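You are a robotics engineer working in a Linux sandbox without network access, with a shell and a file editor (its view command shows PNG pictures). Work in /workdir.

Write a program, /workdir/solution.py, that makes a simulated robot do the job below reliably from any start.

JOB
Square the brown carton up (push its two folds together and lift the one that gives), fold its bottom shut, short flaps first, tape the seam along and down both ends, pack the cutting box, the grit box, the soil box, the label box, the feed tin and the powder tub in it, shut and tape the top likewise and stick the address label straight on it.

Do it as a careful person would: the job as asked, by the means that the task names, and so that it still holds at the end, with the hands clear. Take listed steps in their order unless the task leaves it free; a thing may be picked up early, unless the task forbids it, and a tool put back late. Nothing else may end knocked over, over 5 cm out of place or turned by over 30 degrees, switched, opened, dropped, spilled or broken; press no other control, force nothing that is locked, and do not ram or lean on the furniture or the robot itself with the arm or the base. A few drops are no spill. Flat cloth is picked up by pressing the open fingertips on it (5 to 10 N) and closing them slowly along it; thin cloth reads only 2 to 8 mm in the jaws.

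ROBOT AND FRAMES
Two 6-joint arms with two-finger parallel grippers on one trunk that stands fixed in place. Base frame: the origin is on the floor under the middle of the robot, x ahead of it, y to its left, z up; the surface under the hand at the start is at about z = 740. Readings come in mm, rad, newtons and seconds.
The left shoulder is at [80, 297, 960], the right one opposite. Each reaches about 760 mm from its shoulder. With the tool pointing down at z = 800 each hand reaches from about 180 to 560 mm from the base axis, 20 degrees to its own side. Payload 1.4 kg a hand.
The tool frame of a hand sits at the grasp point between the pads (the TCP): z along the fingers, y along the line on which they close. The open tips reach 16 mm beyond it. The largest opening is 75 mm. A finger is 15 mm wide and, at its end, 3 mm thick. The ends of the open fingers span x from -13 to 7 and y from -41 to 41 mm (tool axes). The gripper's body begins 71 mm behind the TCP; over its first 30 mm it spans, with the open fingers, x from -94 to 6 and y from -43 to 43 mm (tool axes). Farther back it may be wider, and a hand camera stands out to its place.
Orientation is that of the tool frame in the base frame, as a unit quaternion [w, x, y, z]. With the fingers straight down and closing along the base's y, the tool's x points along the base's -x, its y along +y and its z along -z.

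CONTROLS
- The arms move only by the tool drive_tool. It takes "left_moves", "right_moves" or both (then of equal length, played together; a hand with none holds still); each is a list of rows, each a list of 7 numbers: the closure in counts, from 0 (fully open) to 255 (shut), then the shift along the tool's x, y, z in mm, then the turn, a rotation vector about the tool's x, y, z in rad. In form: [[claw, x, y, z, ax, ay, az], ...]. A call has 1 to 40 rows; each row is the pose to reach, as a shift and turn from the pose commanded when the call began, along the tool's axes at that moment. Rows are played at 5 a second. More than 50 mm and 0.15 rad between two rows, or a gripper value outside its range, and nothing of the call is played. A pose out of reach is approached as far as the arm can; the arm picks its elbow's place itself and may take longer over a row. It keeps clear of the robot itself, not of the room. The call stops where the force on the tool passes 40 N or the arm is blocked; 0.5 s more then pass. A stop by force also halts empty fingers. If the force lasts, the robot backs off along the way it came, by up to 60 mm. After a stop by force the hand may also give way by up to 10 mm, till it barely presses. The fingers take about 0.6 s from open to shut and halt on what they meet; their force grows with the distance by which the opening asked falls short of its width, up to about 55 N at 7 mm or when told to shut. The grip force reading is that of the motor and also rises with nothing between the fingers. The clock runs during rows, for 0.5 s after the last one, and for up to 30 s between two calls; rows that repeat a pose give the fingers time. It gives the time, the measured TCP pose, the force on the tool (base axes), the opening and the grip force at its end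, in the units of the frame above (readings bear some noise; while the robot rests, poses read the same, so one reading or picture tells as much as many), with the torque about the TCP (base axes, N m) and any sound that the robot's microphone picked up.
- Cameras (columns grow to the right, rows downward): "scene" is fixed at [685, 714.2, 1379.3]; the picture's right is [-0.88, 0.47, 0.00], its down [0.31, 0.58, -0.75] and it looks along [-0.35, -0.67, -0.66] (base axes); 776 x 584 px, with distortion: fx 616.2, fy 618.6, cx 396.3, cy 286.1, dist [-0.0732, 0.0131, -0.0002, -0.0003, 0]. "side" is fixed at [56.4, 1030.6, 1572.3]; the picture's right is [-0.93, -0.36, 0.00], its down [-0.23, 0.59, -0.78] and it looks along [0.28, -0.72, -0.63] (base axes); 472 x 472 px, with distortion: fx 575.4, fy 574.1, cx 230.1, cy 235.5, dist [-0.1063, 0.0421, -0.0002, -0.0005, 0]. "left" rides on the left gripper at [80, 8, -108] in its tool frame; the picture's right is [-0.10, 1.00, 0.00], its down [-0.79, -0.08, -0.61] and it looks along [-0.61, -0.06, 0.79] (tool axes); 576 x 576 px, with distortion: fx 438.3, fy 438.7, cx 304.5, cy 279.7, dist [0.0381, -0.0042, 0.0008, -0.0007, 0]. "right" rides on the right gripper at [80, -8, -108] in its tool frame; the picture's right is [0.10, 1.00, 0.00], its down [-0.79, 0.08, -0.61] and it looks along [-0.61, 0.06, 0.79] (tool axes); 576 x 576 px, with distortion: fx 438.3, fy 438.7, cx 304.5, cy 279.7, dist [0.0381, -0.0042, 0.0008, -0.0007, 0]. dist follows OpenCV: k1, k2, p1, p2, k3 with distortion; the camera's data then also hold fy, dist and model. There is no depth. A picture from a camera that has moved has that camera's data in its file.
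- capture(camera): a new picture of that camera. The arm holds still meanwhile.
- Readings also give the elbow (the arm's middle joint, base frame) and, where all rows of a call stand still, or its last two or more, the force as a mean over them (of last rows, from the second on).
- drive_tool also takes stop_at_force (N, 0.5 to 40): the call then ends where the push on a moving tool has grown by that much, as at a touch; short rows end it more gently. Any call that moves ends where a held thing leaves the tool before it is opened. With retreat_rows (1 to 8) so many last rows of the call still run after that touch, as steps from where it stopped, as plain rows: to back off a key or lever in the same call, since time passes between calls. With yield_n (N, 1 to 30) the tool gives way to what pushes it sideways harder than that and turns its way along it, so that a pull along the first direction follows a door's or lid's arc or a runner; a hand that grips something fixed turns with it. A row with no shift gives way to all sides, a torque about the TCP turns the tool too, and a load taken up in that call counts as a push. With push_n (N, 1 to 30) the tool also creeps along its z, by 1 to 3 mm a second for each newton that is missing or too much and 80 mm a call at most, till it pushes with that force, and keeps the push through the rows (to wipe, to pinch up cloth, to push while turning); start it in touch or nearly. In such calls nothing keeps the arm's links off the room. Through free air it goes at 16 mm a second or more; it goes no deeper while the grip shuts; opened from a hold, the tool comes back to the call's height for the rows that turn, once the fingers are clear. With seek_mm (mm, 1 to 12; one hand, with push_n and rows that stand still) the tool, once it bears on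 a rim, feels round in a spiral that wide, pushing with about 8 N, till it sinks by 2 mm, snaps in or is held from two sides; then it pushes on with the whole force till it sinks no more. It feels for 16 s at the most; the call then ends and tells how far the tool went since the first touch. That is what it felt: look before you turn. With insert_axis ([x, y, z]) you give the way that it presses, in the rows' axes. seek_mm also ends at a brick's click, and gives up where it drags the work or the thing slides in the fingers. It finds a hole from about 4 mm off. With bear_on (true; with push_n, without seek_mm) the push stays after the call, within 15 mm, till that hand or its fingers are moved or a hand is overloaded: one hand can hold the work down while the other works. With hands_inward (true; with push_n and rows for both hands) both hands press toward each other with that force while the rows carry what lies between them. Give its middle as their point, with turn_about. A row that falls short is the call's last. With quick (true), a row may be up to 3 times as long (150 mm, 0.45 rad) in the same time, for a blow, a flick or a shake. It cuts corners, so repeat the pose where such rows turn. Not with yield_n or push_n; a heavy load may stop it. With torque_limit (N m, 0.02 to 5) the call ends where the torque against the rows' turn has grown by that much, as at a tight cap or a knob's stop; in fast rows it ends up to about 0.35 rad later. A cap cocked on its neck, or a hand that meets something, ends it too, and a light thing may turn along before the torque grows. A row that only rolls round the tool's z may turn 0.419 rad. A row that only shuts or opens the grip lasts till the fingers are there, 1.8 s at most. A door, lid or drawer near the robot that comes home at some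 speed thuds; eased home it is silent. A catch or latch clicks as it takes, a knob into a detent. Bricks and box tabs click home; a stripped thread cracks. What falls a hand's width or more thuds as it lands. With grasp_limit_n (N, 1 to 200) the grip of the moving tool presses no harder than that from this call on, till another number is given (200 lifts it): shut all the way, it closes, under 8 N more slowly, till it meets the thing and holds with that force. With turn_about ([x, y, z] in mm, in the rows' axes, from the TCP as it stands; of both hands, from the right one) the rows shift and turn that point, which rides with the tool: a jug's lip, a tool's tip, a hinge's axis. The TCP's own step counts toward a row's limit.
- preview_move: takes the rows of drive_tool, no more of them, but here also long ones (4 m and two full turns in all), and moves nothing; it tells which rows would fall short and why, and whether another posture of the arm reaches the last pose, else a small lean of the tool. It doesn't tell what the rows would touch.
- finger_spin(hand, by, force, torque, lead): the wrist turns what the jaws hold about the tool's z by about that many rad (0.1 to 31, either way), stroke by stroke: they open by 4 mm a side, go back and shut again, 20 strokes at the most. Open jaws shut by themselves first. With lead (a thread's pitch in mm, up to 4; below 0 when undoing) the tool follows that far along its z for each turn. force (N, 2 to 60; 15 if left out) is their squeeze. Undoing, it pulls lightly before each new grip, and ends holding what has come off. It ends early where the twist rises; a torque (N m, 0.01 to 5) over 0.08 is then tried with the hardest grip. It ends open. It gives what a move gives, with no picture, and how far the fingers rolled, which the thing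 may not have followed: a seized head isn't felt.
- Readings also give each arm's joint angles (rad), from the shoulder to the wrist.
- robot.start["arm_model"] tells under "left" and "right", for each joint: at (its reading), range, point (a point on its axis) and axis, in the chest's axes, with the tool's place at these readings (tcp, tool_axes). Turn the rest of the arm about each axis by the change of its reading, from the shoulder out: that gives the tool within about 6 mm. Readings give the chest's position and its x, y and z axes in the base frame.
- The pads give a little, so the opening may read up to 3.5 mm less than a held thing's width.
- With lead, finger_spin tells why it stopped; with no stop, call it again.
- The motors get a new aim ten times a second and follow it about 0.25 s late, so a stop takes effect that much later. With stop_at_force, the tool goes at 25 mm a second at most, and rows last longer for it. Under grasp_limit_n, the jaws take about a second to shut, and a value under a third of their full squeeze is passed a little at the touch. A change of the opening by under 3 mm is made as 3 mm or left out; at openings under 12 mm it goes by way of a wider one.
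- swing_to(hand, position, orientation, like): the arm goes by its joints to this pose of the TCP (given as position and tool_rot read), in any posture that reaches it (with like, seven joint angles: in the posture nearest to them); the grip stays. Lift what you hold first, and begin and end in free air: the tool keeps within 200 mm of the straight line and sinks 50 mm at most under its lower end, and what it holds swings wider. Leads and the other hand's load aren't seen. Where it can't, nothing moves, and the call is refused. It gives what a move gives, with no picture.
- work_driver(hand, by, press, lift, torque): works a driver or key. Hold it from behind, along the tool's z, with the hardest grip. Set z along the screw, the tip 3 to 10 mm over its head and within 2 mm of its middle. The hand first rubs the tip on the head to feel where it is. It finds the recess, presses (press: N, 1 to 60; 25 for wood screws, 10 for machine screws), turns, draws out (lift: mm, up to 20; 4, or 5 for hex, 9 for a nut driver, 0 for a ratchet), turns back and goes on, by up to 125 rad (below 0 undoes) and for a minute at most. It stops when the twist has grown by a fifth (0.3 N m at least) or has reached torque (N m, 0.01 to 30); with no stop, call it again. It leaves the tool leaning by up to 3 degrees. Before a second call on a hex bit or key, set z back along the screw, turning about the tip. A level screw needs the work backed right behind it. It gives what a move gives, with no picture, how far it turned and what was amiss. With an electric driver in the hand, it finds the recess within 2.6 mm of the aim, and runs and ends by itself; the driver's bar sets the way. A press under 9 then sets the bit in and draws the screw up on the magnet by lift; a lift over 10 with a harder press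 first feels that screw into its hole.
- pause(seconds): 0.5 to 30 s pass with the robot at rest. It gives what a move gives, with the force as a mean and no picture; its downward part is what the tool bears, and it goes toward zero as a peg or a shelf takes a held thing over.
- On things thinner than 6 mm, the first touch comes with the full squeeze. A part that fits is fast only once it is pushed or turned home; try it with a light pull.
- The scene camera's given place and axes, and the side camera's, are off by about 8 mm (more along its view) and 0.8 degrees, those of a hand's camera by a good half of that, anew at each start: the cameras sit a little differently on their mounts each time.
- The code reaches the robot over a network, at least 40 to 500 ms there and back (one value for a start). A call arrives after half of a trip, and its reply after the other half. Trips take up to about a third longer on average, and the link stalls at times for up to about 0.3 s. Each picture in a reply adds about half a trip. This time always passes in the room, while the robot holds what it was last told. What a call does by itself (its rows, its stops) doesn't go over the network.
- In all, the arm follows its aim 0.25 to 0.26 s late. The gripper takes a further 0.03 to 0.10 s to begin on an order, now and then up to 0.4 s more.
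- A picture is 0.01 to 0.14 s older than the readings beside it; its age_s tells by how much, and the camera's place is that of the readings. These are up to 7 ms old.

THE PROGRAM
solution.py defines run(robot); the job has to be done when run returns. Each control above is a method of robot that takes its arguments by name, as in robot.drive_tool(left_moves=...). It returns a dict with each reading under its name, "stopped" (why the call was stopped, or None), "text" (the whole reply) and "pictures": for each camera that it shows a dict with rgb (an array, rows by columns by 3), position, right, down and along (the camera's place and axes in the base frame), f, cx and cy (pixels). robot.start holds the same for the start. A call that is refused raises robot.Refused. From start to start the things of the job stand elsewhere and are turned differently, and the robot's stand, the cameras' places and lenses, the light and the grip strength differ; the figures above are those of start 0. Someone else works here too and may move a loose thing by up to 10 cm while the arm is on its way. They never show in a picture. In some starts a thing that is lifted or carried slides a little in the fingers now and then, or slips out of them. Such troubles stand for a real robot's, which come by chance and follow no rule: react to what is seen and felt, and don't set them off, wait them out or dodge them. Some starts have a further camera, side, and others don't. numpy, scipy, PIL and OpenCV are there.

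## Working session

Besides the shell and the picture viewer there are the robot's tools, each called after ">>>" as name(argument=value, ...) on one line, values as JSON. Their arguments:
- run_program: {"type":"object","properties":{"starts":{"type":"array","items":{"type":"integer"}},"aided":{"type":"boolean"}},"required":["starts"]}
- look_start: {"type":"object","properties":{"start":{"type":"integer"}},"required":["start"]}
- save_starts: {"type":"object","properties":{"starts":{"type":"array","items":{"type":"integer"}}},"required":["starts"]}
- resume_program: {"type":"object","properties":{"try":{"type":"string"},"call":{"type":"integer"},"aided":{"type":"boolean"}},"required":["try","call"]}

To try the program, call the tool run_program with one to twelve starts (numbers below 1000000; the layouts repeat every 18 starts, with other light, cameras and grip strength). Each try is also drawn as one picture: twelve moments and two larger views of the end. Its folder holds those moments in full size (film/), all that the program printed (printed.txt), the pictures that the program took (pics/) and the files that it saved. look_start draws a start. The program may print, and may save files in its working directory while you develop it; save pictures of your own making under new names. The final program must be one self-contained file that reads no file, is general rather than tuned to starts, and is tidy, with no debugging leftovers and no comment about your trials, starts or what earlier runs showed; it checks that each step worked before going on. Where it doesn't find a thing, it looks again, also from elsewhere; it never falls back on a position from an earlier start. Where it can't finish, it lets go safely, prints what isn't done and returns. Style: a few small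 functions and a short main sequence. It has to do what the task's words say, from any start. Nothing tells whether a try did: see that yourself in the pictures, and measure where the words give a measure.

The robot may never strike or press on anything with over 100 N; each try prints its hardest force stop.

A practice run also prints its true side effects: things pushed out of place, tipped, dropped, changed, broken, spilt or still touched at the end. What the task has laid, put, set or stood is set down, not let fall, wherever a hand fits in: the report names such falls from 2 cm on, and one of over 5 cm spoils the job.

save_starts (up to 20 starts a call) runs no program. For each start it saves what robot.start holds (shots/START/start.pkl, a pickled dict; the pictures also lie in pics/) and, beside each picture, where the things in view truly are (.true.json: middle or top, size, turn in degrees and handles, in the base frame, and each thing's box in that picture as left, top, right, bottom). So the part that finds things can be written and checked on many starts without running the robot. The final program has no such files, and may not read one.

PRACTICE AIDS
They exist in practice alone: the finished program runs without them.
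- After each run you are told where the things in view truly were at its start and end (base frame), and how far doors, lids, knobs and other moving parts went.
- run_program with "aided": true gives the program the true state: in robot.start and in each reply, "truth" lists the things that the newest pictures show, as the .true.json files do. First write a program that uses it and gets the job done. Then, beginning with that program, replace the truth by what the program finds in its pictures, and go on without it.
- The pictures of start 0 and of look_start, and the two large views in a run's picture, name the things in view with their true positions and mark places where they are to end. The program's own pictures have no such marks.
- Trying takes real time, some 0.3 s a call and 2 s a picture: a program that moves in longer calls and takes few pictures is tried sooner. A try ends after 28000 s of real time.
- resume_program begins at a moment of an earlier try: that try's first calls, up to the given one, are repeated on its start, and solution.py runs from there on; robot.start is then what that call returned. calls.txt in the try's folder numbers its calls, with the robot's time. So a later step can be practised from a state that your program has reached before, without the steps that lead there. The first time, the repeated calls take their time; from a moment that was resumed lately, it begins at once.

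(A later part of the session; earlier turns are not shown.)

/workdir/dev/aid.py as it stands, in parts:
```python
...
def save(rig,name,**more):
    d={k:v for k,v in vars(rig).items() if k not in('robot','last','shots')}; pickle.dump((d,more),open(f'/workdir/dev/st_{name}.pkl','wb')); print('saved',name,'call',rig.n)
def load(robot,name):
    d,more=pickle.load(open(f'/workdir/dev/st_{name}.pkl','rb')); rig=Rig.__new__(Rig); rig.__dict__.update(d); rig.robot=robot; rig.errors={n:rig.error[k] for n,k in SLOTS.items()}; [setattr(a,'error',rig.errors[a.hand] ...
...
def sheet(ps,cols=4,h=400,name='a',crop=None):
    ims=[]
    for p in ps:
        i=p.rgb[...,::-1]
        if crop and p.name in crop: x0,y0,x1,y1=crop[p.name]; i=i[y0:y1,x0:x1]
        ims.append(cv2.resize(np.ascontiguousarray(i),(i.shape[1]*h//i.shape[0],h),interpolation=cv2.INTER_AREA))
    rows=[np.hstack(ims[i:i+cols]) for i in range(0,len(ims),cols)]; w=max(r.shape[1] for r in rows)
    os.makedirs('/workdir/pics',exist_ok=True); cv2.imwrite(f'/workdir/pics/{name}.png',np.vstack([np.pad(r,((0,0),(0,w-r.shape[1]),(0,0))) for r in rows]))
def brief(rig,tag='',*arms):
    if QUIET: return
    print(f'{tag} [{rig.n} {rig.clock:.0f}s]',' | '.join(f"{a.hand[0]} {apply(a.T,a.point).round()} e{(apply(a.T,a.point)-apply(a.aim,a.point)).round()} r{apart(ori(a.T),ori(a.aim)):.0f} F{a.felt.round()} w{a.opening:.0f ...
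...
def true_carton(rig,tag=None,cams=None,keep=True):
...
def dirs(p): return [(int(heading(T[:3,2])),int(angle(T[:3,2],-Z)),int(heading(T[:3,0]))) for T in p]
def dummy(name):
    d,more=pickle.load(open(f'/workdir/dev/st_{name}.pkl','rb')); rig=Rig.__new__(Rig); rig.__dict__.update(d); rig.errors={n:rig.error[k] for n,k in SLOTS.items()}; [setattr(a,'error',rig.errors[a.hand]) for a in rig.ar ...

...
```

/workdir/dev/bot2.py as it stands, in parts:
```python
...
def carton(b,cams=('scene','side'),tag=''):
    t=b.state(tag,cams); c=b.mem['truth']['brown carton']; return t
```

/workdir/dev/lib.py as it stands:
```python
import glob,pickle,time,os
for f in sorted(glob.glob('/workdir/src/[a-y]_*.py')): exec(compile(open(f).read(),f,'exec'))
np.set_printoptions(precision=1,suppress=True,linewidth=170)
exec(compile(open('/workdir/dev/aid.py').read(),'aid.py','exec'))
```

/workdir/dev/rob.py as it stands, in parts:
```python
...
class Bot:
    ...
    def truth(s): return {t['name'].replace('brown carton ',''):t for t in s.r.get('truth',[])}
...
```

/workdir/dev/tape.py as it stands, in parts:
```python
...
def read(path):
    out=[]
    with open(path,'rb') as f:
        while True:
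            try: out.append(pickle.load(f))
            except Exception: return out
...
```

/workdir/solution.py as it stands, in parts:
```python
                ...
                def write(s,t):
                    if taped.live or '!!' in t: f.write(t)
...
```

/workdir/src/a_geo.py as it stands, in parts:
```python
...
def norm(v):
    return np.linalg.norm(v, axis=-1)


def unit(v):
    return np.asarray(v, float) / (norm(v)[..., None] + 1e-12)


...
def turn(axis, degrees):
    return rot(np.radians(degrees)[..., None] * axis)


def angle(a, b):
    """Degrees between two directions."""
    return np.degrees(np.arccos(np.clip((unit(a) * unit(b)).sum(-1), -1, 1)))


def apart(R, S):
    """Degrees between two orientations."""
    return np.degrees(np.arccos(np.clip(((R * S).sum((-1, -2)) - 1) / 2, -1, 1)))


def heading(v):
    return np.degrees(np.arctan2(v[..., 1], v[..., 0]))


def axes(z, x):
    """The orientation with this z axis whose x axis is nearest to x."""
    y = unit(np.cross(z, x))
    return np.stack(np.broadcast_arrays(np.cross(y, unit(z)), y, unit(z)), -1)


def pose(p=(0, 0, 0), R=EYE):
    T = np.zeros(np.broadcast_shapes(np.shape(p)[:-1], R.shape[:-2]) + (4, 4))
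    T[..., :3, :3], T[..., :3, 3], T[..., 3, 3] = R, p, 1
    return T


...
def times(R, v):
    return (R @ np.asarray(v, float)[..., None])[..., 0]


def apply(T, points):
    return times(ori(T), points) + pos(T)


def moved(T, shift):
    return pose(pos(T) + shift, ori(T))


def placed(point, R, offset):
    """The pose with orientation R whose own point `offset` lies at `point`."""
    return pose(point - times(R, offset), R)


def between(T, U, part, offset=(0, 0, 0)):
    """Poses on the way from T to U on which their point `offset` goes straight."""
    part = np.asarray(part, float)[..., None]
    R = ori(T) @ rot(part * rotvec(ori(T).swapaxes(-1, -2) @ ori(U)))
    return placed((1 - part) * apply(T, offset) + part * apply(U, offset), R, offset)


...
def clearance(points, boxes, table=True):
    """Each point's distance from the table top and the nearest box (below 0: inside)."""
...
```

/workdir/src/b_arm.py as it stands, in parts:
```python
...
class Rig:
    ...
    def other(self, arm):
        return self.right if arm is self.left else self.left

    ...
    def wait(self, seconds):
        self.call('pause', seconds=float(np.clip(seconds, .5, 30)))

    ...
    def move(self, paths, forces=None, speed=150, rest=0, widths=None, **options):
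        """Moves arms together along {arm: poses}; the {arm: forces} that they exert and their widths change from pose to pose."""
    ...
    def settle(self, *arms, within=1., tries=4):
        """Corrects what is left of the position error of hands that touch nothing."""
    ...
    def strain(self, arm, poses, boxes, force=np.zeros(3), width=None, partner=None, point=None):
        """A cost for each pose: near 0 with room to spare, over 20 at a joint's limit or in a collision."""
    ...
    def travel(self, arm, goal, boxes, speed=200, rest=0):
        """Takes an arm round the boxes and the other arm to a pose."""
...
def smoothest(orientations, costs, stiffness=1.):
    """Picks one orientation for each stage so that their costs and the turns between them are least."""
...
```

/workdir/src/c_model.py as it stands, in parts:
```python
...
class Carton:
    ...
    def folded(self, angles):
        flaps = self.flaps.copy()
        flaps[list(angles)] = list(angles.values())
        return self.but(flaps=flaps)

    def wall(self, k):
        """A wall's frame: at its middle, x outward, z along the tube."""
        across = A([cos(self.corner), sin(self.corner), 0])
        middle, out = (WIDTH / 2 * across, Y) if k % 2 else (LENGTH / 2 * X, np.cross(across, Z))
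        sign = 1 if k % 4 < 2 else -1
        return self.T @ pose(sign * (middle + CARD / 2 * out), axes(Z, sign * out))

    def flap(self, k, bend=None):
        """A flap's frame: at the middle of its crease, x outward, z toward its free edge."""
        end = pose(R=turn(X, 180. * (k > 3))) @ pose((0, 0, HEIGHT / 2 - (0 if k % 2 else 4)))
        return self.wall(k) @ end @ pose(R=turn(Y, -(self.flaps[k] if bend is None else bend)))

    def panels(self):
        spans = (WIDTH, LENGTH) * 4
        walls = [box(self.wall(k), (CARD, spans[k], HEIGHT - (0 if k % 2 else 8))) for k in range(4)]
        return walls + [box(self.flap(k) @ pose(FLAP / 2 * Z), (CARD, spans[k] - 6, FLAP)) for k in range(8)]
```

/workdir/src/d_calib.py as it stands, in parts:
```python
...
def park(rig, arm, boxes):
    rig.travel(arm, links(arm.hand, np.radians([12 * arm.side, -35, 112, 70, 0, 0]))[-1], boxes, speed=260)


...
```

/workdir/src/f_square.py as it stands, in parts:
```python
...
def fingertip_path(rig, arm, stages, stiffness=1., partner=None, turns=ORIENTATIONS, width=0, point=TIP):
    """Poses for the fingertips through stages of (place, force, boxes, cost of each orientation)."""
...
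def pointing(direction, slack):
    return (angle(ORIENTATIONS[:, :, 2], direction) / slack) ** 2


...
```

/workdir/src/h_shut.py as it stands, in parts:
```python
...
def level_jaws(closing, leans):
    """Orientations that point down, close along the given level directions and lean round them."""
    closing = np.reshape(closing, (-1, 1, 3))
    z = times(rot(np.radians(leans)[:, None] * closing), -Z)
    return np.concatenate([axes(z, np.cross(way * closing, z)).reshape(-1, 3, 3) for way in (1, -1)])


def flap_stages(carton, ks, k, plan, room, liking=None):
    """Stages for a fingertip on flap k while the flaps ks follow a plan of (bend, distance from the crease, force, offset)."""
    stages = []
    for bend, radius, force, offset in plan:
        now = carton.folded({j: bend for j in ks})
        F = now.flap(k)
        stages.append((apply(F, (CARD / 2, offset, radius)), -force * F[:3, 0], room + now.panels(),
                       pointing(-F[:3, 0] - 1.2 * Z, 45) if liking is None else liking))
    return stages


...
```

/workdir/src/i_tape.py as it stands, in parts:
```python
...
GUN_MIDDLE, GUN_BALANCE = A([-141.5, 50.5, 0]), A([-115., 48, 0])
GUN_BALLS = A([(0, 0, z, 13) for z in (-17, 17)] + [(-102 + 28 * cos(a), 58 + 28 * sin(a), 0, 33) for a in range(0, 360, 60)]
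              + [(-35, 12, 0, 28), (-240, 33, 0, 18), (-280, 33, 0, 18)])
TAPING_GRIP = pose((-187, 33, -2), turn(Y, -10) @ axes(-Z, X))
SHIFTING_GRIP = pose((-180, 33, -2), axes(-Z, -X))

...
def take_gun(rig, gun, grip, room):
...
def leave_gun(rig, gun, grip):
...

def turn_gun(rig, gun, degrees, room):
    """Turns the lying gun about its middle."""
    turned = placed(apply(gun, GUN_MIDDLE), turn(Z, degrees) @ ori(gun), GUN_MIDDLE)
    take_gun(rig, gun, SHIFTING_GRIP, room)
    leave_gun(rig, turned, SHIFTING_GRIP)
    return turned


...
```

View /workdir/start0/pics/000_scene.png

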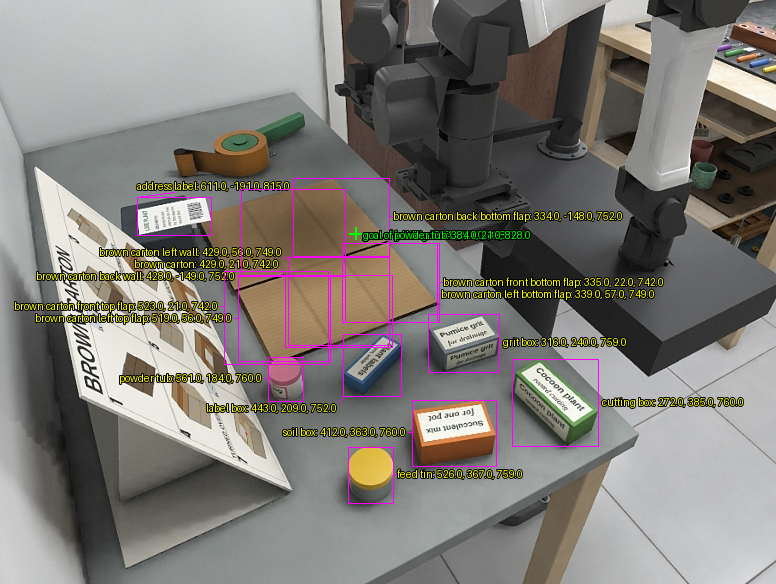

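```bash
cd /workdir; ls runs/050_start0 runs/050_start0/film; cat runs/053_start2/printed.txt | head -30; python3 -c "
import json
for t in json.load(open('shots/0/pics/'+sorted([f for f in __import__('os').listdir('shots/0/pics') if 'scene' in f and 'true' in f])[0]))['things']: print(t)
" | cut -c1-420
```

```text
runs/050_start0:
calls.txt
film
film.png
pics
printed.txt
solution.py

runs/050_start0/film:
00_258s.png
01_258s.png
02_258s.png
03_282s.png
04_282s.png
05_282s.png
06_287s.png
07_287s.png
08_298s.png
09_303s.png
10_303s.png
11_303s.png
{'name': 'brown carton', 'centre': [429.0, 21.0, 742.0], 'size': [240.0, 101.0, 4.0], 'yaw': -90.0, 'tilt': 0, 'foot_top_z': [740.0, 743.0], 'box': [285, 275, 392, 347]}
{'name': 'cutting box', 'centre': [272.0, 385.0, 760.0], 'size': [105.0, 44.0, 40.0], 'yaw': 95.0, 'tilt': 0, 'foot_top_z': [740.0, 780.0], 'box': [512, 359, 598, 446]}
{'name': 'brown carton inside', 'top': [384.0, 21.0, 828.0], 'size': [228.0, 158.0], 'yaw': -90.0}
{'name': 'grit box', 'centre': [316.0, 240.0, 759.0], 'size': [85.0, 52.0, 38.0], 'yaw': 174.0, 'tilt': 0, 'foot_top_z': [740.0, 778.0], 'box': [428, 314, 499, 372]}
{'name': 'soil box', 'centre': [412.0, 363.0, 760.0], 'size': [90.0, 54.0, 40.0], 'yaw': -18.0, 'tilt': 0, 'foot_top_z': [740.0, 780.0], 'box': [412, 400, 496, 466]}
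{'name': 'label box', 'centre': [443.0, 209.0, 752.0], 'size': [90.0, 34.0, 24.0], 'yaw': 26.0, 'tilt': 0, 'foot_top_z': [740.0, 764.0], 'box': [343, 334, 401, 396]}
{'name': 'feed tin', 'centre': [526.0, 367.0, 759.0], 'size': [51.0, 51.0, 38.0], 'yaw': 14.0, 'tilt': 0, 'foot_top_z': [740.0, 778.0], 'box': [348, 447, 393, 503]}
{'name': 'powder tub', 'centre': [561.0, 184.0, 760.0], 'size': [43.0, 43.0, 40.0], 'yaw': 93.0, 'tilt': 0, 'foot_top_z': [740.0, 780.0], 'box': [268, 357, 303, 401]}
{'name': 'address label', 'centre': [611.0, -191.0, 815.0], 'size': [76.0, 114.0, 0.0], 'yaw': -98.0, 'tilt': 0, 'foot_top_z': [814.0, 816.0], 'box': [137, 197, 211, 235]}
{'name': 'brown carton front bottom flap', 'centre': [335.0, 22.0, 742.0], 'handles': [[301.0, 61.0, 742.0]], 'moves': 'turns', 'axis': [0.01, 1.0, 0.0], 'pivot': [378.0, 21.0, 742.0], 'now': 0.0, 'shut_open': [90.0, 0.0], 'box': [345, 243, 439, 322]}
{'name': 'brown carton left bottom flap', 'centre': [339.0, 57.0, 749.0], 'handles': [[304.0, 30.0, 750.0]], 'moves': 'turns', 'axis': [-0.01, -1.0, 0.03], 'pivot': [383.0, 57.0, 749.0], 'now': 0.0, 'shut_open': [90.0, 0.0], 'box': [342, 243, 437, 322]}
{'name': 'brown carton back bottom flap', 'centre': [334.0, -148.0, 752.0], 'handles': [[299.0, -187.0, 752.0]], 'moves': 'turns', 'axis': [-0.01, -1.0, 0.0], 'pivot': [378.0, -148.0, 752.0], 'now': 0.0, 'shut_open': [90.0, 0.0], 'box': [293, 178, 389, 256]}
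{'name': 'brown carton left wall', 'centre': [429.0, 56.0, 749.0], 'moves': 'turns', 'axis': [-1.0, 0.01, 0.0], 'pivot': [429.0, -29.0, 750.0], 'now': 2.0, 'shut_open': [90.0, 0.0], 'box': [288, 257, 389, 345]}
{'name': 'brown carton back wall', 'centre': [428.0, -149.0, 752.0], 'moves': 'turns', 'axis': [-1.0, 0.01, 0.0], 'pivot': [428.0, -269.0, 750.0], 'now': 178.0, 'shut_open': [90.0, 0.0], 'box': [241, 189, 345, 276]}
{'name': 'brown carton left top flap', 'centre': [519.0, 56.0, 749.0], 'handles': [[554.0, 56.0, 749.0]], 'moves': 'turns', 'axis': [0.01, 1.0, -0.03], 'pivot': [476.0, 56.0, 749.0], 'now': 0.0, 'shut_open': [90.0, 0.0], 'box': [238, 275, 330, 361]}
{'name': 'brown carton front top flap', 'centre': [523.0, 21.0, 742.0], 'handles': [[558.0, 21.0, 742.0]], 'moves': 'turns', 'axis': [-0.01, -1.0, 0.0], 'pivot': [480.0, 21.0, 742.0], 'now': 0.0, 'shut_open': [90.0, 0.0], 'box': [224, 271, 328, 364]}
```

```bash
cd /workdir; cat > src/g_turn.py <<'EOF'

# ---------------------------------------------------------------- turning the carton between both hands

def wall_hold(rig, arm, stages, room, squeeze):
    """The best ways for a hand to bear on its end wall through the stages: with spread tips that steer, and with shut ones."""
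    k = 0 if stages[0].T[1, 0] * arm.side > 0 else 2
    walls = A([c.wall(k) @ pose(CARD / 2 * X) for c in stages])
    boxes = [room + [box(c.T, (LENGTH + 7, WIDTH + 7, HEIGHT + 2 * FLAP))] for c in stages]
    forces = -squeeze * walls[:, :3, 0]
    leans, spins = np.arange(-40, 41, 10), np.arange(0, 360, 15)
    local = turn(X, spins)[:, None] @ axes(-X, Z) @ turn(Y, leans)
    costs = A([rig.strain(arm, placed(pos(w), (ori(w) @ local).reshape(-1, 3, 3), TIP), b, f, 70, False, TIP).reshape(len(spins), -1)
               for w, b, f in zip(walls, boxes, forces)]) + (leans / 40) ** 2 + 3 * sin(spins)[:, None] ** 2
    spin = (costs.min(2).max(0) + costs.min(2).mean(0)).argmin()
    turns, worst = smoothest(local[spin], costs[:, spin], 30)
    spread = Record(path=placed(pos(walls), ori(walls) @ turns, TIP), cost=worst, width=70, forces=forces)
    print('   spread', arm.hand, round(worst, 1), spins[spin], [int(angle(R[:, 2], -X)) for R in turns])  # DEV
    if worst < 4:
        return [spread]
    path = fingertip_path(rig, arm, [(pos(w), f, b, pointing(f, 35)) for w, b, f in zip(walls, boxes, forces)], 3)
    print('   shut', round(rig.worst, 1), dirs(path[[0, -1]]))  # DEV
    return [spread, Record(path=path, cost=4 + rig.worst, width=0, forces=forces)]


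def somersault(carton, place, degrees):
    """Stages from a carton on the table to one turned head over heels that stands at a place (a level frame, y along the seam)."""
    stages = [carton]
    level = pose(pos(carton.T), axes(Z, np.cross(carton.T[:3, 0] * np.sign(carton.T[1, 0]), Z)))
    own = ori(level).T @ ori(carton.T)
    parts = np.linspace(0, 1, int(abs(degrees) / 22) + 1)
    for part, lift in [(p, 28) for p in parts] + [(1, -1)]:
        frame = between(level, place, part)
        now = carton.but(T=pose(pos(frame) * (1, 1, 0), ori(frame) @ turn(Y, part * degrees) @ own))
        lowest = min(b.T[2, 3] - np.abs(b.T[2, :3]) @ b.half for b in now.panels())
        stages.append(now.but(T=moved(now.T, (TABLE + lift - lowest) * Z)))
    return stages


def carry(rig, stages, room, squeeze):
    """Squeezes the carton between both hands and takes it through the stages."""
    pairs = [p for p in itertools.product(*[wall_hold(rig, arm, stages, room, squeeze) for arm in rig.arms]) if p[0].width or p[1].width]
    holds = dict(zip(rig.arms, min(pairs, key=lambda p: p[0].cost + p[1].cost)))
    for arm, hold in holds.items():
        arm.width, arm.point = hold.width, TIP
        rig.travel(arm, moved(hold.path[0], -22 * unit(hold.forces[0])), room + stages[0].panels())
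    rig.move({a: moved(h.path[0], -6 * unit(h.forces[0])) for a, h in holds.items()}, speed=50)
    rig.settle(*rig.arms, within=1.5, tries=2)
    rig.move({a: h.path[[0, 0]] for a, h in holds.items()}, {a: [0 * Z, h.forces[0]] for a, h in holds.items()}, speed=30, rest=2)
    brief(rig, 'squeezed')  # DEV
    for i in range(1, len(stages) - 1):
        rig.move({a: h.path[i] for a, h in holds.items()}, {a: h.forces[i] for a, h in holds.items()}, speed=70); c = true_carton(rig, None, keep=i % 2)  # DEV
        print('     ', [min((apply(inv(c.wall(k)), apply(a.T, TIP)).round().tolist() for k in (0, 2)), key=norm) for a in rig.arms], round(c.corner), round(c.T[2, 3]), round(apart(ori(c.T), ori(stages[i].T))))  # DEV
    rig.move({a: h.path[[-1, -1]] for a, h in holds.items()}, {a: [h.forces[-1], 0 * Z] for a, h in holds.items()}, speed=30)
    rig.move({a: moved(a.aim, -30 * unit(h.forces[-1])) for a, h in holds.items()}, speed=60)
EOF
cat > dev/t2.py <<'EOF'
from lib import *
rig,m=dummy('sq4418'); c=m.c
for k,t in rig.truth.items():
    if 'size' in t and 'centre' in t: print(k,t['centre'],t['yaw'])
for p,s in (((380,-110),110),((380,-110),90),((380,-150),100)):
    st=somersault(c,pose((*p,0),turn(Z,s-90.)),90); print(p,s,st[-1].T[:3,2].round(1))
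    for a in rig.arms: wall_hold(rig,a,st,m.room,8)
    c2=st[-1].but(corner=90.).folded({0:90,1:90,2:90,3:90})
    for deg in (180,-180):
        st2=somersault(c2,pose((*p,0),turn(Z,s-90.)),deg); print('  over',deg)
        for a in rig.arms: wall_hold(rig,a,st2,m.room,12)
EOF
cd dev; time python3 t2.py
```

```text
brown carton [321.0, -196.0, 742.0] -88.0
cutting box [264.0, 311.0, 760.0] -105.0
grit box [262.0, 190.0, 759.0] -96.0
soil box [526.0, 287.0, 760.0] 19.0
label box [384.0, 205.0, 752.0] 173.0
feed tin [393.0, 319.0, 759.0] 40.0
powder tub [513.0, 77.0, 760.0] 65.0
address label [550.0, -310.0, 815.0] -90.0
green tape gun [359.0, -511.0, 769.0] 10.0
label feeder [576.0, -310.0, 777.0] -90.0
leaflet [664.0, 20.0, 873.0] -90.0
(380, -110) 110 [0. 0. 1.]
   spread left 1.8 180 [10, 10, 0, 0, 0, 10, 10]
   spread right 84.3 345 [30, 30, 40, 40, 40, 40, 40]
   shut 1.4 [(75, 60, -179), (75, 60, -179)]
  over 180
   spread left 91.7 75 [20, 10, 10, 20, 20, 20, 20, 20, 20, 20, 20]
   shut 0.5 [(-66, 76, -164), (-74, 66, -176)]
   spread right 157.3 75 [40, 40, 40, 40, 40, 30, 20, 0, 10, 20, 20]
   shut 1.7 [(87, 53, 41), (87, 53, 41)]
  over -180
   spread left 87.5 315 [10, 10, 0, 20, 20, 20, 20, 20, 30, 40, 40]
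   shut 0.5 [(-66, 76, -164), (-74, 66, -176)]
   spread right 158.1 225 [10, 10, 20, 20, 10, 10, 20, 30, 40, 40, 40]
   shut 1.7 [(87, 53, 41), (87, 53, 41)]
(380, -110) 90 [ 0. -0.  1.]
   spread left 1.8 180 [10, 10, 0, 0, 0, 0, 0]
   spread right 69.3 315 [40, 40, 40, 40, 40, 40, 40]
   shut 1.4 [(75, 60, -179), (75, 60, -179)]
  over 180
   spread left 36.8 135 [10, 10, 10, 10, 10, 10, 10, 10, 10, 20, 30]
   shut 0.3 [(-86, 72, 12), (-86, 72, 12)]
   spread right 83.5 45 [20, 20, 20, 20, 20, 10, 0, 20, 40, 40, 40]
   shut 0.9 [(83, 70, 176), (75, 60, 170)]
  over -180
   spread left 7.9 315 [20, 20, 10, 0, 10, 10, 10, 10, 10, 20, 20]
   shut 0.3 [(-86, 72, 12), (-86, 72, 12)]
   spread right 82.0 180 [30, 30, 40, 40, 40, 20, 0, 20, 30, 40, 40]
   shut 0.9 [(83, 70, 176), (75, 60, 170)]
(380, -150) 100 [0. 0. 1.]
   spread left 1.8 180 [10, 10, 0, 0, 0, 10, 10]
   spread right 84.3 345 [30, 30, 40, 40, 40, 40, 40]
   shut 1.7 [(75, 60, -179), (75, 60, -179)]
  over 180
   spread left 73.1 75 [10, 10, 0, 10, 10, 10, 10, 10, 10, 20, 20]
   shut 0.3 [(-86, 72, 12), (-86, 72, 12)]
   spread right 123.6 75 [40, 40, 40, 40, 40, 30, 20, 0, 10, 20, 20]
   shut 1.1 [(75, 60, 161), (75, 60, 161)]
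  over -180
   spread left 60.8 300 [30, 20, 0, 10, 10, 10, 10, 20, 30, 40, 40]
   shut 0.3 [(-86, 72, 12), (-86, 72, 12)]
   spread right 122.6 195 [40, 40, 40, 40, 30, 10, 10, 30, 40, 40, 40]
   shut 1.1 [(75, 60, 161), (75, 60, 161)]
real	0m6.101s
user	0m7.387s
sys	0m0.150s
```

```bash
cd /workdir; python3 - <<'EOF'
import re
s=open('src/h_shut.py').read()
i=s.index('def flap_stages'); 
s=s[:i]+'''def flap_stages(arm, carton, ks, k, plan, room):
    """Stages for a fingertip on flap k while the flaps ks follow a plan of (bend, distance from the crease, force, offset)."""
    stages = []
    for bend, radius, force, offset in plan:
        now = carton.folded({j: bend for j in ks})
        F = now.flap(k)
        place = apply(F, (CARD / 2, offset * arm.side * np.sign(F[1, 1]), radius))
        stages.append((place, -force * F[:3, 0], room + now.panels(), pointing(-F[:3, 0] - 1.2 * Z, 45)))
    return stages


def forces_of(stages):
    return A([s[1] for s in stages])


def seam_of(carton):
    """The level direction of the seam, toward the left."""
    return unit(carton.T[:3, 0] * (1, 1, 0)) * np.sign(carton.T[1, 0])


def upper_flaps(carton):
    """The numbers of the upper end's flaps: the short ones left and right, the long ones near and far."""
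    end = 0 if carton.T[2, 2] > 0 else 4
    return ([end + k for k in ((0, 2) if carton.T[1, 0] > 0 else (2, 0))],
            [end + k for k in ((3, 1) if carton.T[0, 1] > 0 else (1, 3))])


def fold_short_flaps(rig, carton, room, bend):
    """Both hands press the short flaps in past flat and hold them there until the creases have set."""
    ks = upper_flaps(carton)[0]
    plan = [(carton.flaps[ks].min() - 12, 72, 0, 0), (20, 72, 2, 0), (45, 70, 4, 0), (70, 66, 5, 0), (95, 62, 5, 0)]
    plan = plan[:1] + [p for p in plan[1:] if p[0] > plan[0][0] + 15] + [((95 + bend) / 2, 58, 5, 0), (bend, 54, 5, 0)]
    stages = {arm: flap_stages(arm, carton, ks, k, plan, room) for arm, k in zip(rig.arms, ks)}
    paths = {}
    for arm in rig.arms * 2:
        paths[arm] = fingertip_path(rig, arm, stages[arm], partner=paths.get(rig.other(arm)))
        print('  short', np.round(rig.worst, 1), dirs(paths[arm][[0, -1]]))  # DEV
    for arm in rig.arms:
        arm.width, arm.point = 0, TIP
        rig.travel(arm, paths[arm][0], room + carton.panels())
    rig.move(paths, {arm: forces_of(stages[arm]) for arm in rig.arms}, speed=60)
    rig.wait(10); brief(rig, 'short held'); true_carton(rig, 'short held')  # DEV
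    back = [i for i, p in enumerate(plan[:-1]) if p[0] > 50][::-1]
    rig.move({arm: paths[arm][back] for arm in rig.arms}, {arm: 0 * Z for arm in rig.arms}, speed=80)
    rig.move({arm: moved(arm.aim, 70 * Z) for arm in rig.arms})
    return carton.folded({k: bend - 50 for k in ks})


def long_flap_paths(rig, carton, room, ks):
    """Stages and paths of the left hand on flap ks[0], with its jaws level and across the seam, and of the right on ks[1]."""
    left, right = rig.arms
    plan = ((-12, 72, 0, 0), (20, 72, 2, 0), (45, 70, 4, 0), (70, 66, 5, 25), (90, 62, 7, 50))
    stages = {arm: flap_stages(arm, carton, ks, k, plan, room) for arm, k in zip(rig.arms, ks)}
    turns = level_jaws(times(turn(Z, A([45, 60, 75, 90, 105, 120, 135])), seam_of(carton)), np.arange(-50, 51, 10))
    stages[left] = [s[:3] + (0,) for s in stages[left]]
    paths = {left: None}
    for _ in range(2):
        paths[right] = fingertip_path(rig, right, stages[right], partner=paths[left])
        worst = rig.worst
        paths[left] = fingertip_path(rig, left, stages[left], 3, paths[right], turns)
    print('  long', ks, round(worst, 1), dirs(paths[right][[0, -1]]), round(rig.worst, 1), dirs(paths[left][[0, -1]]))  # DEV
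    return worst + rig.worst, stages, paths


def fold_long_flaps(rig, carton, room):
    """Both hands fold the long flaps; then the left spreads its fingers over the seam and holds them alone."""
    left, right = rig.arms
    ks = upper_flaps(carton)[1]
    _, stages, paths = min((long_flap_paths(rig, carton, room, order) for order in (ks, ks[::-1])), key=lambda o: o[0])
    for arm in rig.arms:
        arm.width, arm.point = 0, TIP
        rig.travel(arm, paths[arm][0], room + carton.panels())
    rig.move(paths, {arm: forces_of(stages[arm]) for arm in rig.arms}, speed=60); brief(rig, 'long'); true_carton(rig, 'long')  # DEV
    across = np.cross(seam_of(carton), Z)
    across = across * np.sign((apply(left.aim, TIP) - pos(carton.T)) @ across)
    closing = left.aim[:3, 1] * np.sign(left.aim[:3, 1] @ across)
    left.width = 46 / (closing @ across)
    rig.move({left: moved(left.aim, -left.width / 2 * closing)}, speed=40, rest=2)
    rig.move({left: left.aim, right: right.aim}, {left: -13 * Z, right: 0 * Z})
    rig.move({right: moved(right.aim, 30 * Z - 40 * right.aim[:3, 2])})
    return carton.folded({k: 90 for pair in upper_flaps(carton) for k in pair})
'''
open('src/h_shut.py','w').write(s)
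s=open('src/i_tape.py').read()
s=s.replace("pose((-180, 33, -2), axes(-Z, -X))","pose((-205, 33, -2), axes(-Z, -X))")
s=s.replace('''def turn_gun(rig, gun, degrees, room):
    """Turns the lying gun about its middle."""
    turned = placed(apply(gun, GUN_MIDDLE), turn(Z, degrees) @ ori(gun), GUN_MIDDLE)
    take_gun(rig, gun, SHIFTING_GRIP, room)
    leave_gun(rig, turned, SHIFTING_GRIP)
    return turned
''','''def handy_place(rig, gun, room):
    """A place near the gun's own where it lies so that the hand can take it for taping."""
    options = A([placed(apply(gun, GUN_MIDDLE) + (x, y, 0), turn(Z, a) @ ori(gun), GUN_MIDDLE)
                 for x in range(-120, 41, 20) for y in range(-60, 41, 20) for a in range(20, 91, 5)])
    free = (clearance(apply(options[:, None], GUN_BALLS[:, :3]), room, table=False) - GUN_BALLS[:, 3]).min(1)
    cost = (np.maximum(0, 25 - free) / 6) ** 2 + norm(apply(options, GUN_MIDDLE) - apply(gun, GUN_MIDDLE)) / 40 + apart(ori(options), ori(gun)) / 50
    for grip in (TAPING_GRIP, SHIFTING_GRIP):
        cost += rig.strain(rig.right, options @ grip, room, width=60, partner=False, point=np.zeros(3))
    print('  handy', cost.min().round(1), apply(options[cost.argmin()], GUN_MIDDLE) - apply(gun, GUN_MIDDLE), heading(options[cost.argmin(), :3, 0]).round())  # DEV
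    return options[cost.argmin()]


def shift_gun(rig, gun, place, room):
    take_gun(rig, gun, SHIFTING_GRIP, room)
    leave_gun(rig, place, SHIFTING_GRIP)
    return place
''')
open('src/i_tape.py','w').write(s)
EOF
cat > dev/exp.py <<'EOF'
from lib import *
REPLAY=False
def run(robot):
    rig,m=load(robot,'sq4418'); c=m.c; room=m.room
    st=somersault(c,pose((400,-140,0),turn(Z,20.)),90); carry(rig,st,room,8); c=true_carton(rig,'stood')
    c=fold_short_flaps(rig,c,room,142); c=true_carton(rig,'short')
    save(rig,'short3',c=c,room=room)
    sheet(rig.shots,4,300)
EOF
rm -f dev/log*
```

```text
(no output)
```

>>> resume_program(try="053_start2", call=27, aided=true)

```text
start 2: the program ran to its end; ended at 101 s after 35 calls; force stops 0; side effects: pk carton right bottom is still touched; picture: runs/054_start2/film.png
truly, at the start (base frame, mm): brown carton middle [325.0, -85.0, 742.0], turned -90.0 degrees; cutting box middle [264.0, 311.0, 760.0], turned -105.0 degrees; brown carton inside top [280.0, -85.0, 828.0], turned -90.0 degrees; grit box middle [262.0, 190.0, 759.0], turned -96.0 degrees; soil box middle [526.0, 287.0, 760.0], turned 19.0 degrees; label box middle [384.0, 205.0, 752.0], turned 173.0 degrees; feed tin middle [393.0, 319.0, 759.0], turned 40.0 degrees; powder tub middle [513.0, 77.0, 760.0], turned 65.0 degrees; address label middle [550.0, -310.0, 815.0], turned -90.0 degrees; brown carton left bottom flap middle [235.0, -50.0, 749.0], turned to 0.0 degrees (shut 90.0, open 0.0); brown carton left wall middle [325.0, -50.0, 749.0], turned to 2.0 degrees (shut 90.0, open 0.0); brown carton front bottom flap middle [231.0, -85.0, 742.0], turned to 0.0 degrees (shut 90.0, open 0.0); brown carton left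 top flap middle [415.0, -50.0, 749.0], turned to 0.0 degrees (shut 90.0, open 0.0); brown carton front top flap middle [419.0, -85.0, 742.0], turned to 0.0 degrees (shut 90.0, open 0.0); brown carton back bottom flap middle [231.0, -255.0, 752.0], turned to 0.0 degrees (shut 90.0, open 0.0); brown carton back wall middle [325.0, -255.0, 752.0], turned to 178.0 degrees (shut 90.0, open 0.0)
truly, at the end (base frame, mm): brown carton middle [350.0, -273.0, 897.0], turned 14.0 degrees; cutting box middle [264.0, 311.0, 760.0], turned -105.0 degrees; grit box middle [262.0, 190.0, 759.0], turned -96.0 degrees; soil box middle [526.0, 287.0, 760.0], turned 19.0 degrees; label box middle [384.0, 205.0, 752.0], turned 173.0 degrees; feed tin middle [393.0, 319.0, 759.0], turned 40.0 degrees; powder tub middle [513.0, 77.0, 760.0], turned 65.0 degrees; address label middle [550.0, -310.0, 815.0], turned -90.0 degrees; brown carton right bottom flap middle [519.0, -158.0, 970.0], turned to 3.2 degrees (shut 90.0, open 0.0); brown carton back bottom flap middle [462.0, -125.0, 961.0], turned to -1.5 degrees (shut 90.0, open 0.0); brown carton left bottom flap middle [286.0, -217.0, 970.0], turned to 1.2 degrees (shut 90.0, open 0.0); brown carton front bottom flap middle [343.0, -248.0, 987.0], turned to -0.7 degrees (shut 90.0, open 0.0); brown carton right wall middle [527.0, -184.0, 884.0], turned to 31.2 degrees (shut 90.0, open 0.0); brown carton back wall middle [469.0, -152.0, 871.0], turned to 148.8 degrees (shut 90.0, open 0.0); brown carton left wall middle [292.0, -241.0, 883.0], turned to 31.2 degrees (shut 90.0, open 0.0); brown carton right top flap middle [534.0, -210.0, 798.0], turned to -1.2 degrees (shut 90.0, open 0.0)
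truly, parts that move: brown carton left bottom flap turns from 90 (shut) to 0 (open) degrees: 0 at the start, 0 to 11.1 on the way, 1.2 at the end; brown carton left wall turns from 90 (shut) to 0 (open) degrees: 2 at the start, 2 to 115.1 on the way, 31.2 at the end; brown carton front bottom flap turns from 90 (shut) to 0 (open) degrees: 0 at the start, -10.9 to 0.9 on the way, -0.7 at the end; brown carton left top flap turns from 90 (shut) to 0 (open) degrees: 0 at the start, 0 to 0 on the way, -0 at the end; brown carton front top flap turns from 90 (shut) to 0 (open) degrees: 0 at the start, 0 to 1.4 on the way, 1.3 at the end; brown carton back bottom flap turns from 90 (shut) to 0 (open) degrees: 0 at the start, -12.2 to 0.1 on the way, -1.5 at the end; brown carton back wall turns from 90 (shut) to 0 (open) degrees: 178 at the start, 45 to 178 on the way, 148.8 at the end; brown carton right wall turns from 90 (shut) to 0 (open) degrees: 2 at the start, 2 to 135 on the way, 31.2 at the end
```

```bash
cd /workdir; cat dev/log*
```

```text
tape 083605_0 replays 0
   spread left 1.8 180 [10, 10, 0, 0, 0, 10, 10]
   spread right 87.7 345 [30, 30, 40, 40, 40, 40, 40]
   shut 1.6 [(75, 60, -179), (75, 60, -179)]
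squeezed [33 58s] l [317. -86. 829.] e[-1. -1.  0.] r0 F[0. 9. 2.] w70 | r [ 328. -334.  831.] e[ 2. -3.  4.] r1 F[ -1. -10.  -1.] w0
      [[-1.0, -3.0, 1.0], [6.0, 1.0, -3.0]] 73 851 6
      [[-0.0, -12.0, 9.0], [8.0, -32.0, 27.0]] 63 903 18
      [[27.0, -29.0, 52.0], [-37.0, -123.0, 65.0]] 66 876 60
      [[25.0, -29.0, 58.0], [-38.0, -113.0, 49.0]] 66 883 46
      [[13.0, -15.0, 36.0], [-29.0, -108.0, -5.0]] 66 894 37
stood [52 72s] at [ 413. -165.  876.] x [ 75. -66.   0.] z [ -0.  -0. 100.] corner 65 [ 0.  0.  0.  1.  1.  0. -0.  1.]
  short 4.8 [(-89, 44, 46), (-117, 19, 50)]
  short 3.0 [(60, 35, -83), (40, 29, -92)]
  short 4.8 [(-89, 44, 46), (-117, 19, 50)]
  short 3.0 [(60, 35, -83), (40, 29, -92)]
short held [56 96s] l [ 332. -103.  902.] e[-5. 13. 21.] r2 F[-0.  4.  8.] w0 | r [ 493. -248.  871.] e[  3. -33. -10.] r7 F[ 1. -3.  2.] w0
short held [58 96s] at [ 385. -161.  877.] x [100.   0.  -0.] z [  0.  -3. 100.] corner 2 [ 4. -4.  4. -4.  1.  0. -0.  1.]
short [62 100s] at [ 409. -213.  884.] x [97. 25. -0.] z [-7. 28. 96.] corner 31 [ 3. -2.  1. -1. -1.  0. -0.  1.]
saved short3 call 62
```

```bash
cd /workdir; cat > dev/t2.py <<'EOF'
from lib import *
rig,m=dummy('sq4418'); c0=m.c.but(corner=90.)
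def pinches():
    out=[];tags=[]
    for off in range(-100,101,20):
        for a in range(-75,76,15):
            for side in (1,-1):
                z=turn(X,float(a))@-Z
                out.append(pose((0,off,FLAP-12*cos(a)-4),axes(z,side*np.cross(X,z)))); tags.append((off,a,side))
    return A(out),tags
P,tags=pinches()
room=[b for b in m.room]
for xc in (325,360,400,450):
  for yc in (-200,-100):
    c=c0.but(T=pose((xc,yc,828),axes(-X,Y) if c0.T[1,0]>0 else axes(-X,-Y)))
    for p,s in (((400,-120),110),((400,-120),90)):
        st=somersault(c,pose((*p,0),turn(Z,s-90.)),90)
        res=[]
        for arm in rig.arms:
            costs=[]
            for i,k in enumerate(st):
                pan=k.panels(); del pan[5]
                costs.append(rig.strain(arm,k.flap(1)@P,room[:-3]+pan,width=30,partner=False,point=np.zeros(3)))
            costs.append(rig.strain(arm,st[0].flap(1)@P@pose(-40*Z),room[:-3]+st[0].panels()[:5]+st[0].panels()[6:],width=30,partner=False,point=np.zeros(3)))
            costs=A(costs); j=costs.max(0).argmin(); res.append(f'{arm.hand} {tags[j]} {costs[:,j].round().astype(int)}')
        print(xc,yc,s,res)
EOF
cd dev; time python3 t2.py
```

```text
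325 -200 110 ['left (80, -45, 1) [58 65  0  0  0  0  0 64]', 'right (-20, 15, 1) [58 62  0  0  0 96 89 86]']
325 -200 90 ['left (80, -45, 1) [58 65  0  0  0 62  0 64]', 'right (-80, 60, 1) [57 65 56 37 36 57 39 61]']
325 -100 110 ['left (-20, -45, 1) [58 65 24 22 20 61  7 64]', 'right (60, 15, -1) [81 66  0  0  0 91 81 83]']
325 -100 90 ['left (-80, -75, 1) [57 59  3  2  1  1  1 68]', 'right (-80, 75, 1) [84 59 43 40 41 72 63 83]']
360 -200 110 ['left (40, -60, 1) [56 45  0  0  0  0  0 65]', 'right (-20, -15, -1) [56 64  0  0  0 99 92 58]']
360 -200 90 ['left (40, -60, 1) [56 45  0  0  0  0  0 65]', 'right (-100, 45, 1) [57 65 49 46 45 59 48 59]']
360 -100 110 ['left (-60, -60, 1) [56 45  0  0  0  0  0 65]', 'right (60, 15, -1) [82 66  0  0  0 91 81 86]']
360 -100 90 ['left (-80, -75, 1) [56 44  3  2  1  1  1 65]', 'right (-100, 75, 1) [59 68 51 49 64 90 78 61]']
400 -200 110 ['left (0, -75, 1) [54 34 25 24 24 23 23 58]', 'right (-100, -45, -1) [ 62  71   0   0   0 105  84  64]']
400 -200 90 ['left (0, -75, 1) [54 34 25 24 23 23 23 58]', 'right (0, 75, -1) [38 57 34 28 26 25 25 33]']
400 -100 110 ['left (-100, -75, 1) [54 34  3  2  1  1  1 58]', 'right (60, 15, -1) [80 65  0  0  0 91 81 87]']
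400 -100 90 ['left (-100, -75, 1) [54 34  3  2  1  1  1 58]', 'right (-100, 75, 1) [69 79 52 47 64 90 78 71]']
450 -200 110 ['left (-100, -75, 1) [3 3 2 2 1 1 1 1]', 'right (60, 75, 1) [81 66 52 51 50 81 69 84]']
450 -200 90 ['left (-100, -75, 1) [3 3 2 2 1 1 1 1]', 'right (0, 75, -1) [60 67 32 28 26 25 25 60]']
450 -100 110 ['left (-100, -75, 1) [4 4 3 2 1 1 1 8]', 'right (100, 75, 1) [69 59  4  4  3  3  2 79]']
450 -100 90 ['left (-100, -75, 1) [4 4 3 2 1 1 1 8]', 'right (-60, 75, 1) [80 65 39 38 36 58 40 81]']
real	0m2.560s
user	0m2.616s
sys	0m0.061s
```

View /workdir/pics/a.png

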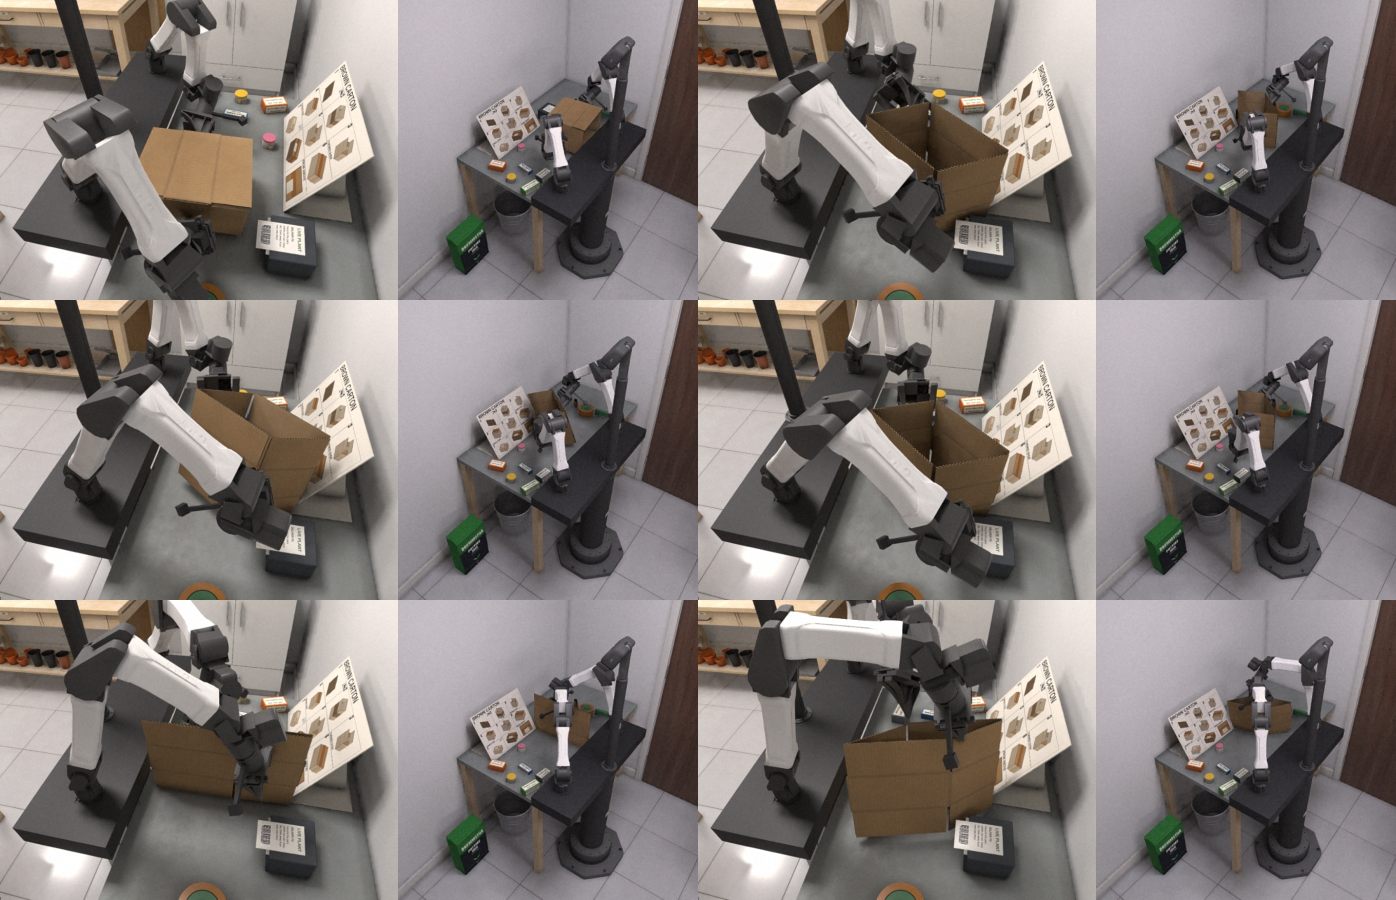

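```bash
cd /workdir; cat >> src/g_turn.py <<'EOF'


def stand_up(rig, carton, place, room):
    """Pinches the upper flap at its left edge, with the right hand as a stop across from it, and stands the tube on end."""
    left, right = rig.arms
    stages = somersault(carton, place, 90)
    k = 1 if carton.T[2, 1] > 0 else 3
    F = carton.flap(k)
    side = np.sign(F[1, 1])
    grips = A([pose((0, side * (LENGTH / 2 - 11), radius), turn(X, float(a)) @ axes(-side * Y, -Z)) for radius in (56, 66) for a in range(-30, 31, 10)])
    costs = A([rig.strain(left, c.flap(k) @ grips, room, width=26, partner=False, point=np.zeros(3)) for c in stages])
    grip = grips[(costs.max(0) + np.tile(np.linspace(-1, 1, 7) ** 2, 2) + np.repeat([1, 0], 7)).argmin()]
    path, way = A([c.flap(k) for c in stages]) @ grip, -side * F[:3, 1]
    print('  pinch', costs.max(0).round(1), pos(grip))  # DEV
    edge = apply(F, (-10, -side * (LENGTH / 2 + 5), 55))
    stop = fingertip_path(rig, right, [(edge, 0 * Z, room + carton.panels(), pointing(-Z, 20))])[0]
    print('  stop', rig.worst, dirs([stop]))  # DEV
    left.width, left.point, right.width, right.point = 26, np.zeros(3), 0, TIP
    rig.travel(right, moved(stop, 18 * way), room + carton.panels())
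    rig.travel(left, moved(path[0], -45 * way), room + carton.panels())
    rig.move({left: moved(path[0], -38 * way), right: moved(stop, 4 * way)}, speed=40)
    rig.settle(left, right, within=1.5, tries=2); brief(rig, 'before'); true_carton(rig, 'before')  # DEV
    rig.move({left: path[0], right: stop}, {left: 2 * way, right: -2 * way}, speed=35); brief(rig, 'in'); true_carton(rig, 'in')  # DEV
    rig.grip(left, 0); brief(rig, 'pinched')  # DEV
    rig.move({left: path[0], right: moved(stop, 50 * way + 20 * Z)}, {left: 0 * Z, right: 0 * Z})
    park(rig, right, room + carton.panels())
    left.weight, left.centre = 1.3, apply(inv(path[0]), pos(carton.T))
    for i in range(1, len(stages) - 1):
        rig.move({left: path[i]}, speed=100); c = true_carton(rig, None, keep=i % 2)  # DEV
        print('     ', apply(inv(c.flap(k)), pos(left.T)).round(), round(apart(ori(c.flap(k)), ori(stages[i].flap(k)))), round(c.corner), round(c.T[2, 3]), round(apart(ori(c.T), ori(stages[i].T))))  # DEV
    left.weight = 0
    rig.move({left: path[-1]}, speed=40, rest=2); brief(rig, 'down')  # DEV
    rig.grip(left, 26)
    rig.move({left: moved(path[-1], -45 * path[-1][:3, 2])}, speed=60)
    return stages[-1]
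EOF
cat > dev/exp.py <<'EOF'
from lib import *
REPLAY=False
def run(robot):
    rig,m=load(robot,'sq4418'); c=m.c; room=m.room
    c=stand_up(rig,c,pose((400,-140,0),turn(Z,20.)),room); print(pos(c.T)); c=true_carton(rig,'stood')
    save(rig,'stood3',c=c,room=room)
    sheet([s for s in rig.shots if s.name=='scene'],3,300)
EOF
rm -f dev/log*
```

```text
(no output)
```

>>> resume_program(try="053_start2", call=27, aided=true)

```text
start 2: the program ran to its end; ended at 80 s after 39 calls; force stops 0; side effects: none; picture: runs/055_start2/film.png
truly, at the start (base frame, mm): brown carton middle [325.0, -85.0, 742.0], turned -90.0 degrees; cutting box middle [264.0, 311.0, 760.0], turned -105.0 degrees; brown carton inside top [280.0, -85.0, 828.0], turned -90.0 degrees; grit box middle [262.0, 190.0, 759.0], turned -96.0 degrees; soil box middle [526.0, 287.0, 760.0], turned 19.0 degrees; label box middle [384.0, 205.0, 752.0], turned 173.0 degrees; feed tin middle [393.0, 319.0, 759.0], turned 40.0 degrees; powder tub middle [513.0, 77.0, 760.0], turned 65.0 degrees; address label middle [550.0, -310.0, 815.0], turned -90.0 degrees; brown carton left bottom flap middle [235.0, -50.0, 749.0], turned to 0.0 degrees (shut 90.0, open 0.0); brown carton left wall middle [325.0, -50.0, 749.0], turned to 2.0 degrees (shut 90.0, open 0.0); brown carton front bottom flap middle [231.0, -85.0, 742.0], turned to 0.0 degrees (shut 90.0, open 0.0); brown carton left top flap middle [415.0, -50.0, 749.0], turned to 0.0 degrees (shut 90.0, open 0.0); brown carton front top flap middle [419.0, -85.0, 742.0], turned to 0.0 degrees (shut 90.0, open 0.0); brown carton back bottom flap middle [231.0, -255.0, 752.0], turned to 0.0 degrees (shut 90.0, open 0.0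); brown carton back wall middle [325.0, -255.0, 752.0], turned to 178.0 degrees (shut 90.0, open 0.0)
truly, at the end (base frame, mm): brown carton middle [321.0, -196.0, 742.0], turned -88.0 degrees; cutting box middle [264.0, 311.0, 760.0], turned -105.0 degrees; brown carton inside top [277.0, -197.0, 828.0], turned -88.0 degrees; grit box middle [262.0, 190.0, 759.0], turned -96.0 degrees; soil box middle [526.0, 287.0, 760.0], turned 19.0 degrees; label box middle [384.0, 205.0, 752.0], turned 173.0 degrees; feed tin middle [393.0, 319.0, 759.0], turned 40.0 degrees; powder tub middle [513.0, 77.0, 760.0], turned 65.0 degrees; address label middle [550.0, -310.0, 815.0], turned -90.0 degrees; brown carton back bottom flap middle [228.0, -225.0, 913.0], turned to 0.0 degrees (shut 90.0, open 0.0); brown carton back wall middle [322.0, -222.0, 913.0], turned to 99.0 degrees (shut 90.0, open 0.0); brown carton left top flap middle [408.0, -84.0, 828.0], turned to 0.0 degrees (shut 90.0, open 0.0); brown carton right bottom flap middle [236.0, -334.0, 827.0], turned to -0.0 degrees (shut 90.0, open 0.0); brown carton left wall middle [318.0, -87.0, 828.0], turned to 81.0 degrees (shut 90.0, open 0.0); brown carton right wall middle [326.0, -331.0, 827.0], turned to 81.0 degrees (shut 90.0, open 0.0); brown carton back top flap middle [416.0, -219.0, 913.0], turned to 0.0 degrees (shut 90.0, open 0.0)
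truly, parts that move: brown carton left bottom flap turns from 90 (shut) to 0 (open) degrees: 0 at the start, 0 to 0 on the way, 0 at the end; brown carton left wall turns from 90 (shut) to 0 (open) degrees: 2 at the start, 2 to 81.5 on the way, 81 at the end; brown carton front bottom flap turns from 90 (shut) to 0 (open) degrees: 0 at the start, 0 to 0.9 on the way, 0.9 at the end; brown carton left top flap turns from 90 (shut) to 0 (open) degrees: 0 at the start, 0 to 0 on the way, 0 at the end; brown carton front top flap turns from 90 (shut) to 0 (open) degrees: 0 at the start, 0 to 0 on the way, 0 at the end; brown carton back bottom flap turns from 90 (shut) to 0 (open) degrees: 0 at the start, 0 to 0 on the way, 0 at the end; brown carton back wall turns from 90 (shut) to 0 (open) degrees: 178 at the start, 98.5 to 178 on the way, 99 at the end; brown carton right wall turns from 90 (shut) to 0 (open) degrees: 81.5 at the start, 81 to 81.5 on the way, 81 at the end
```

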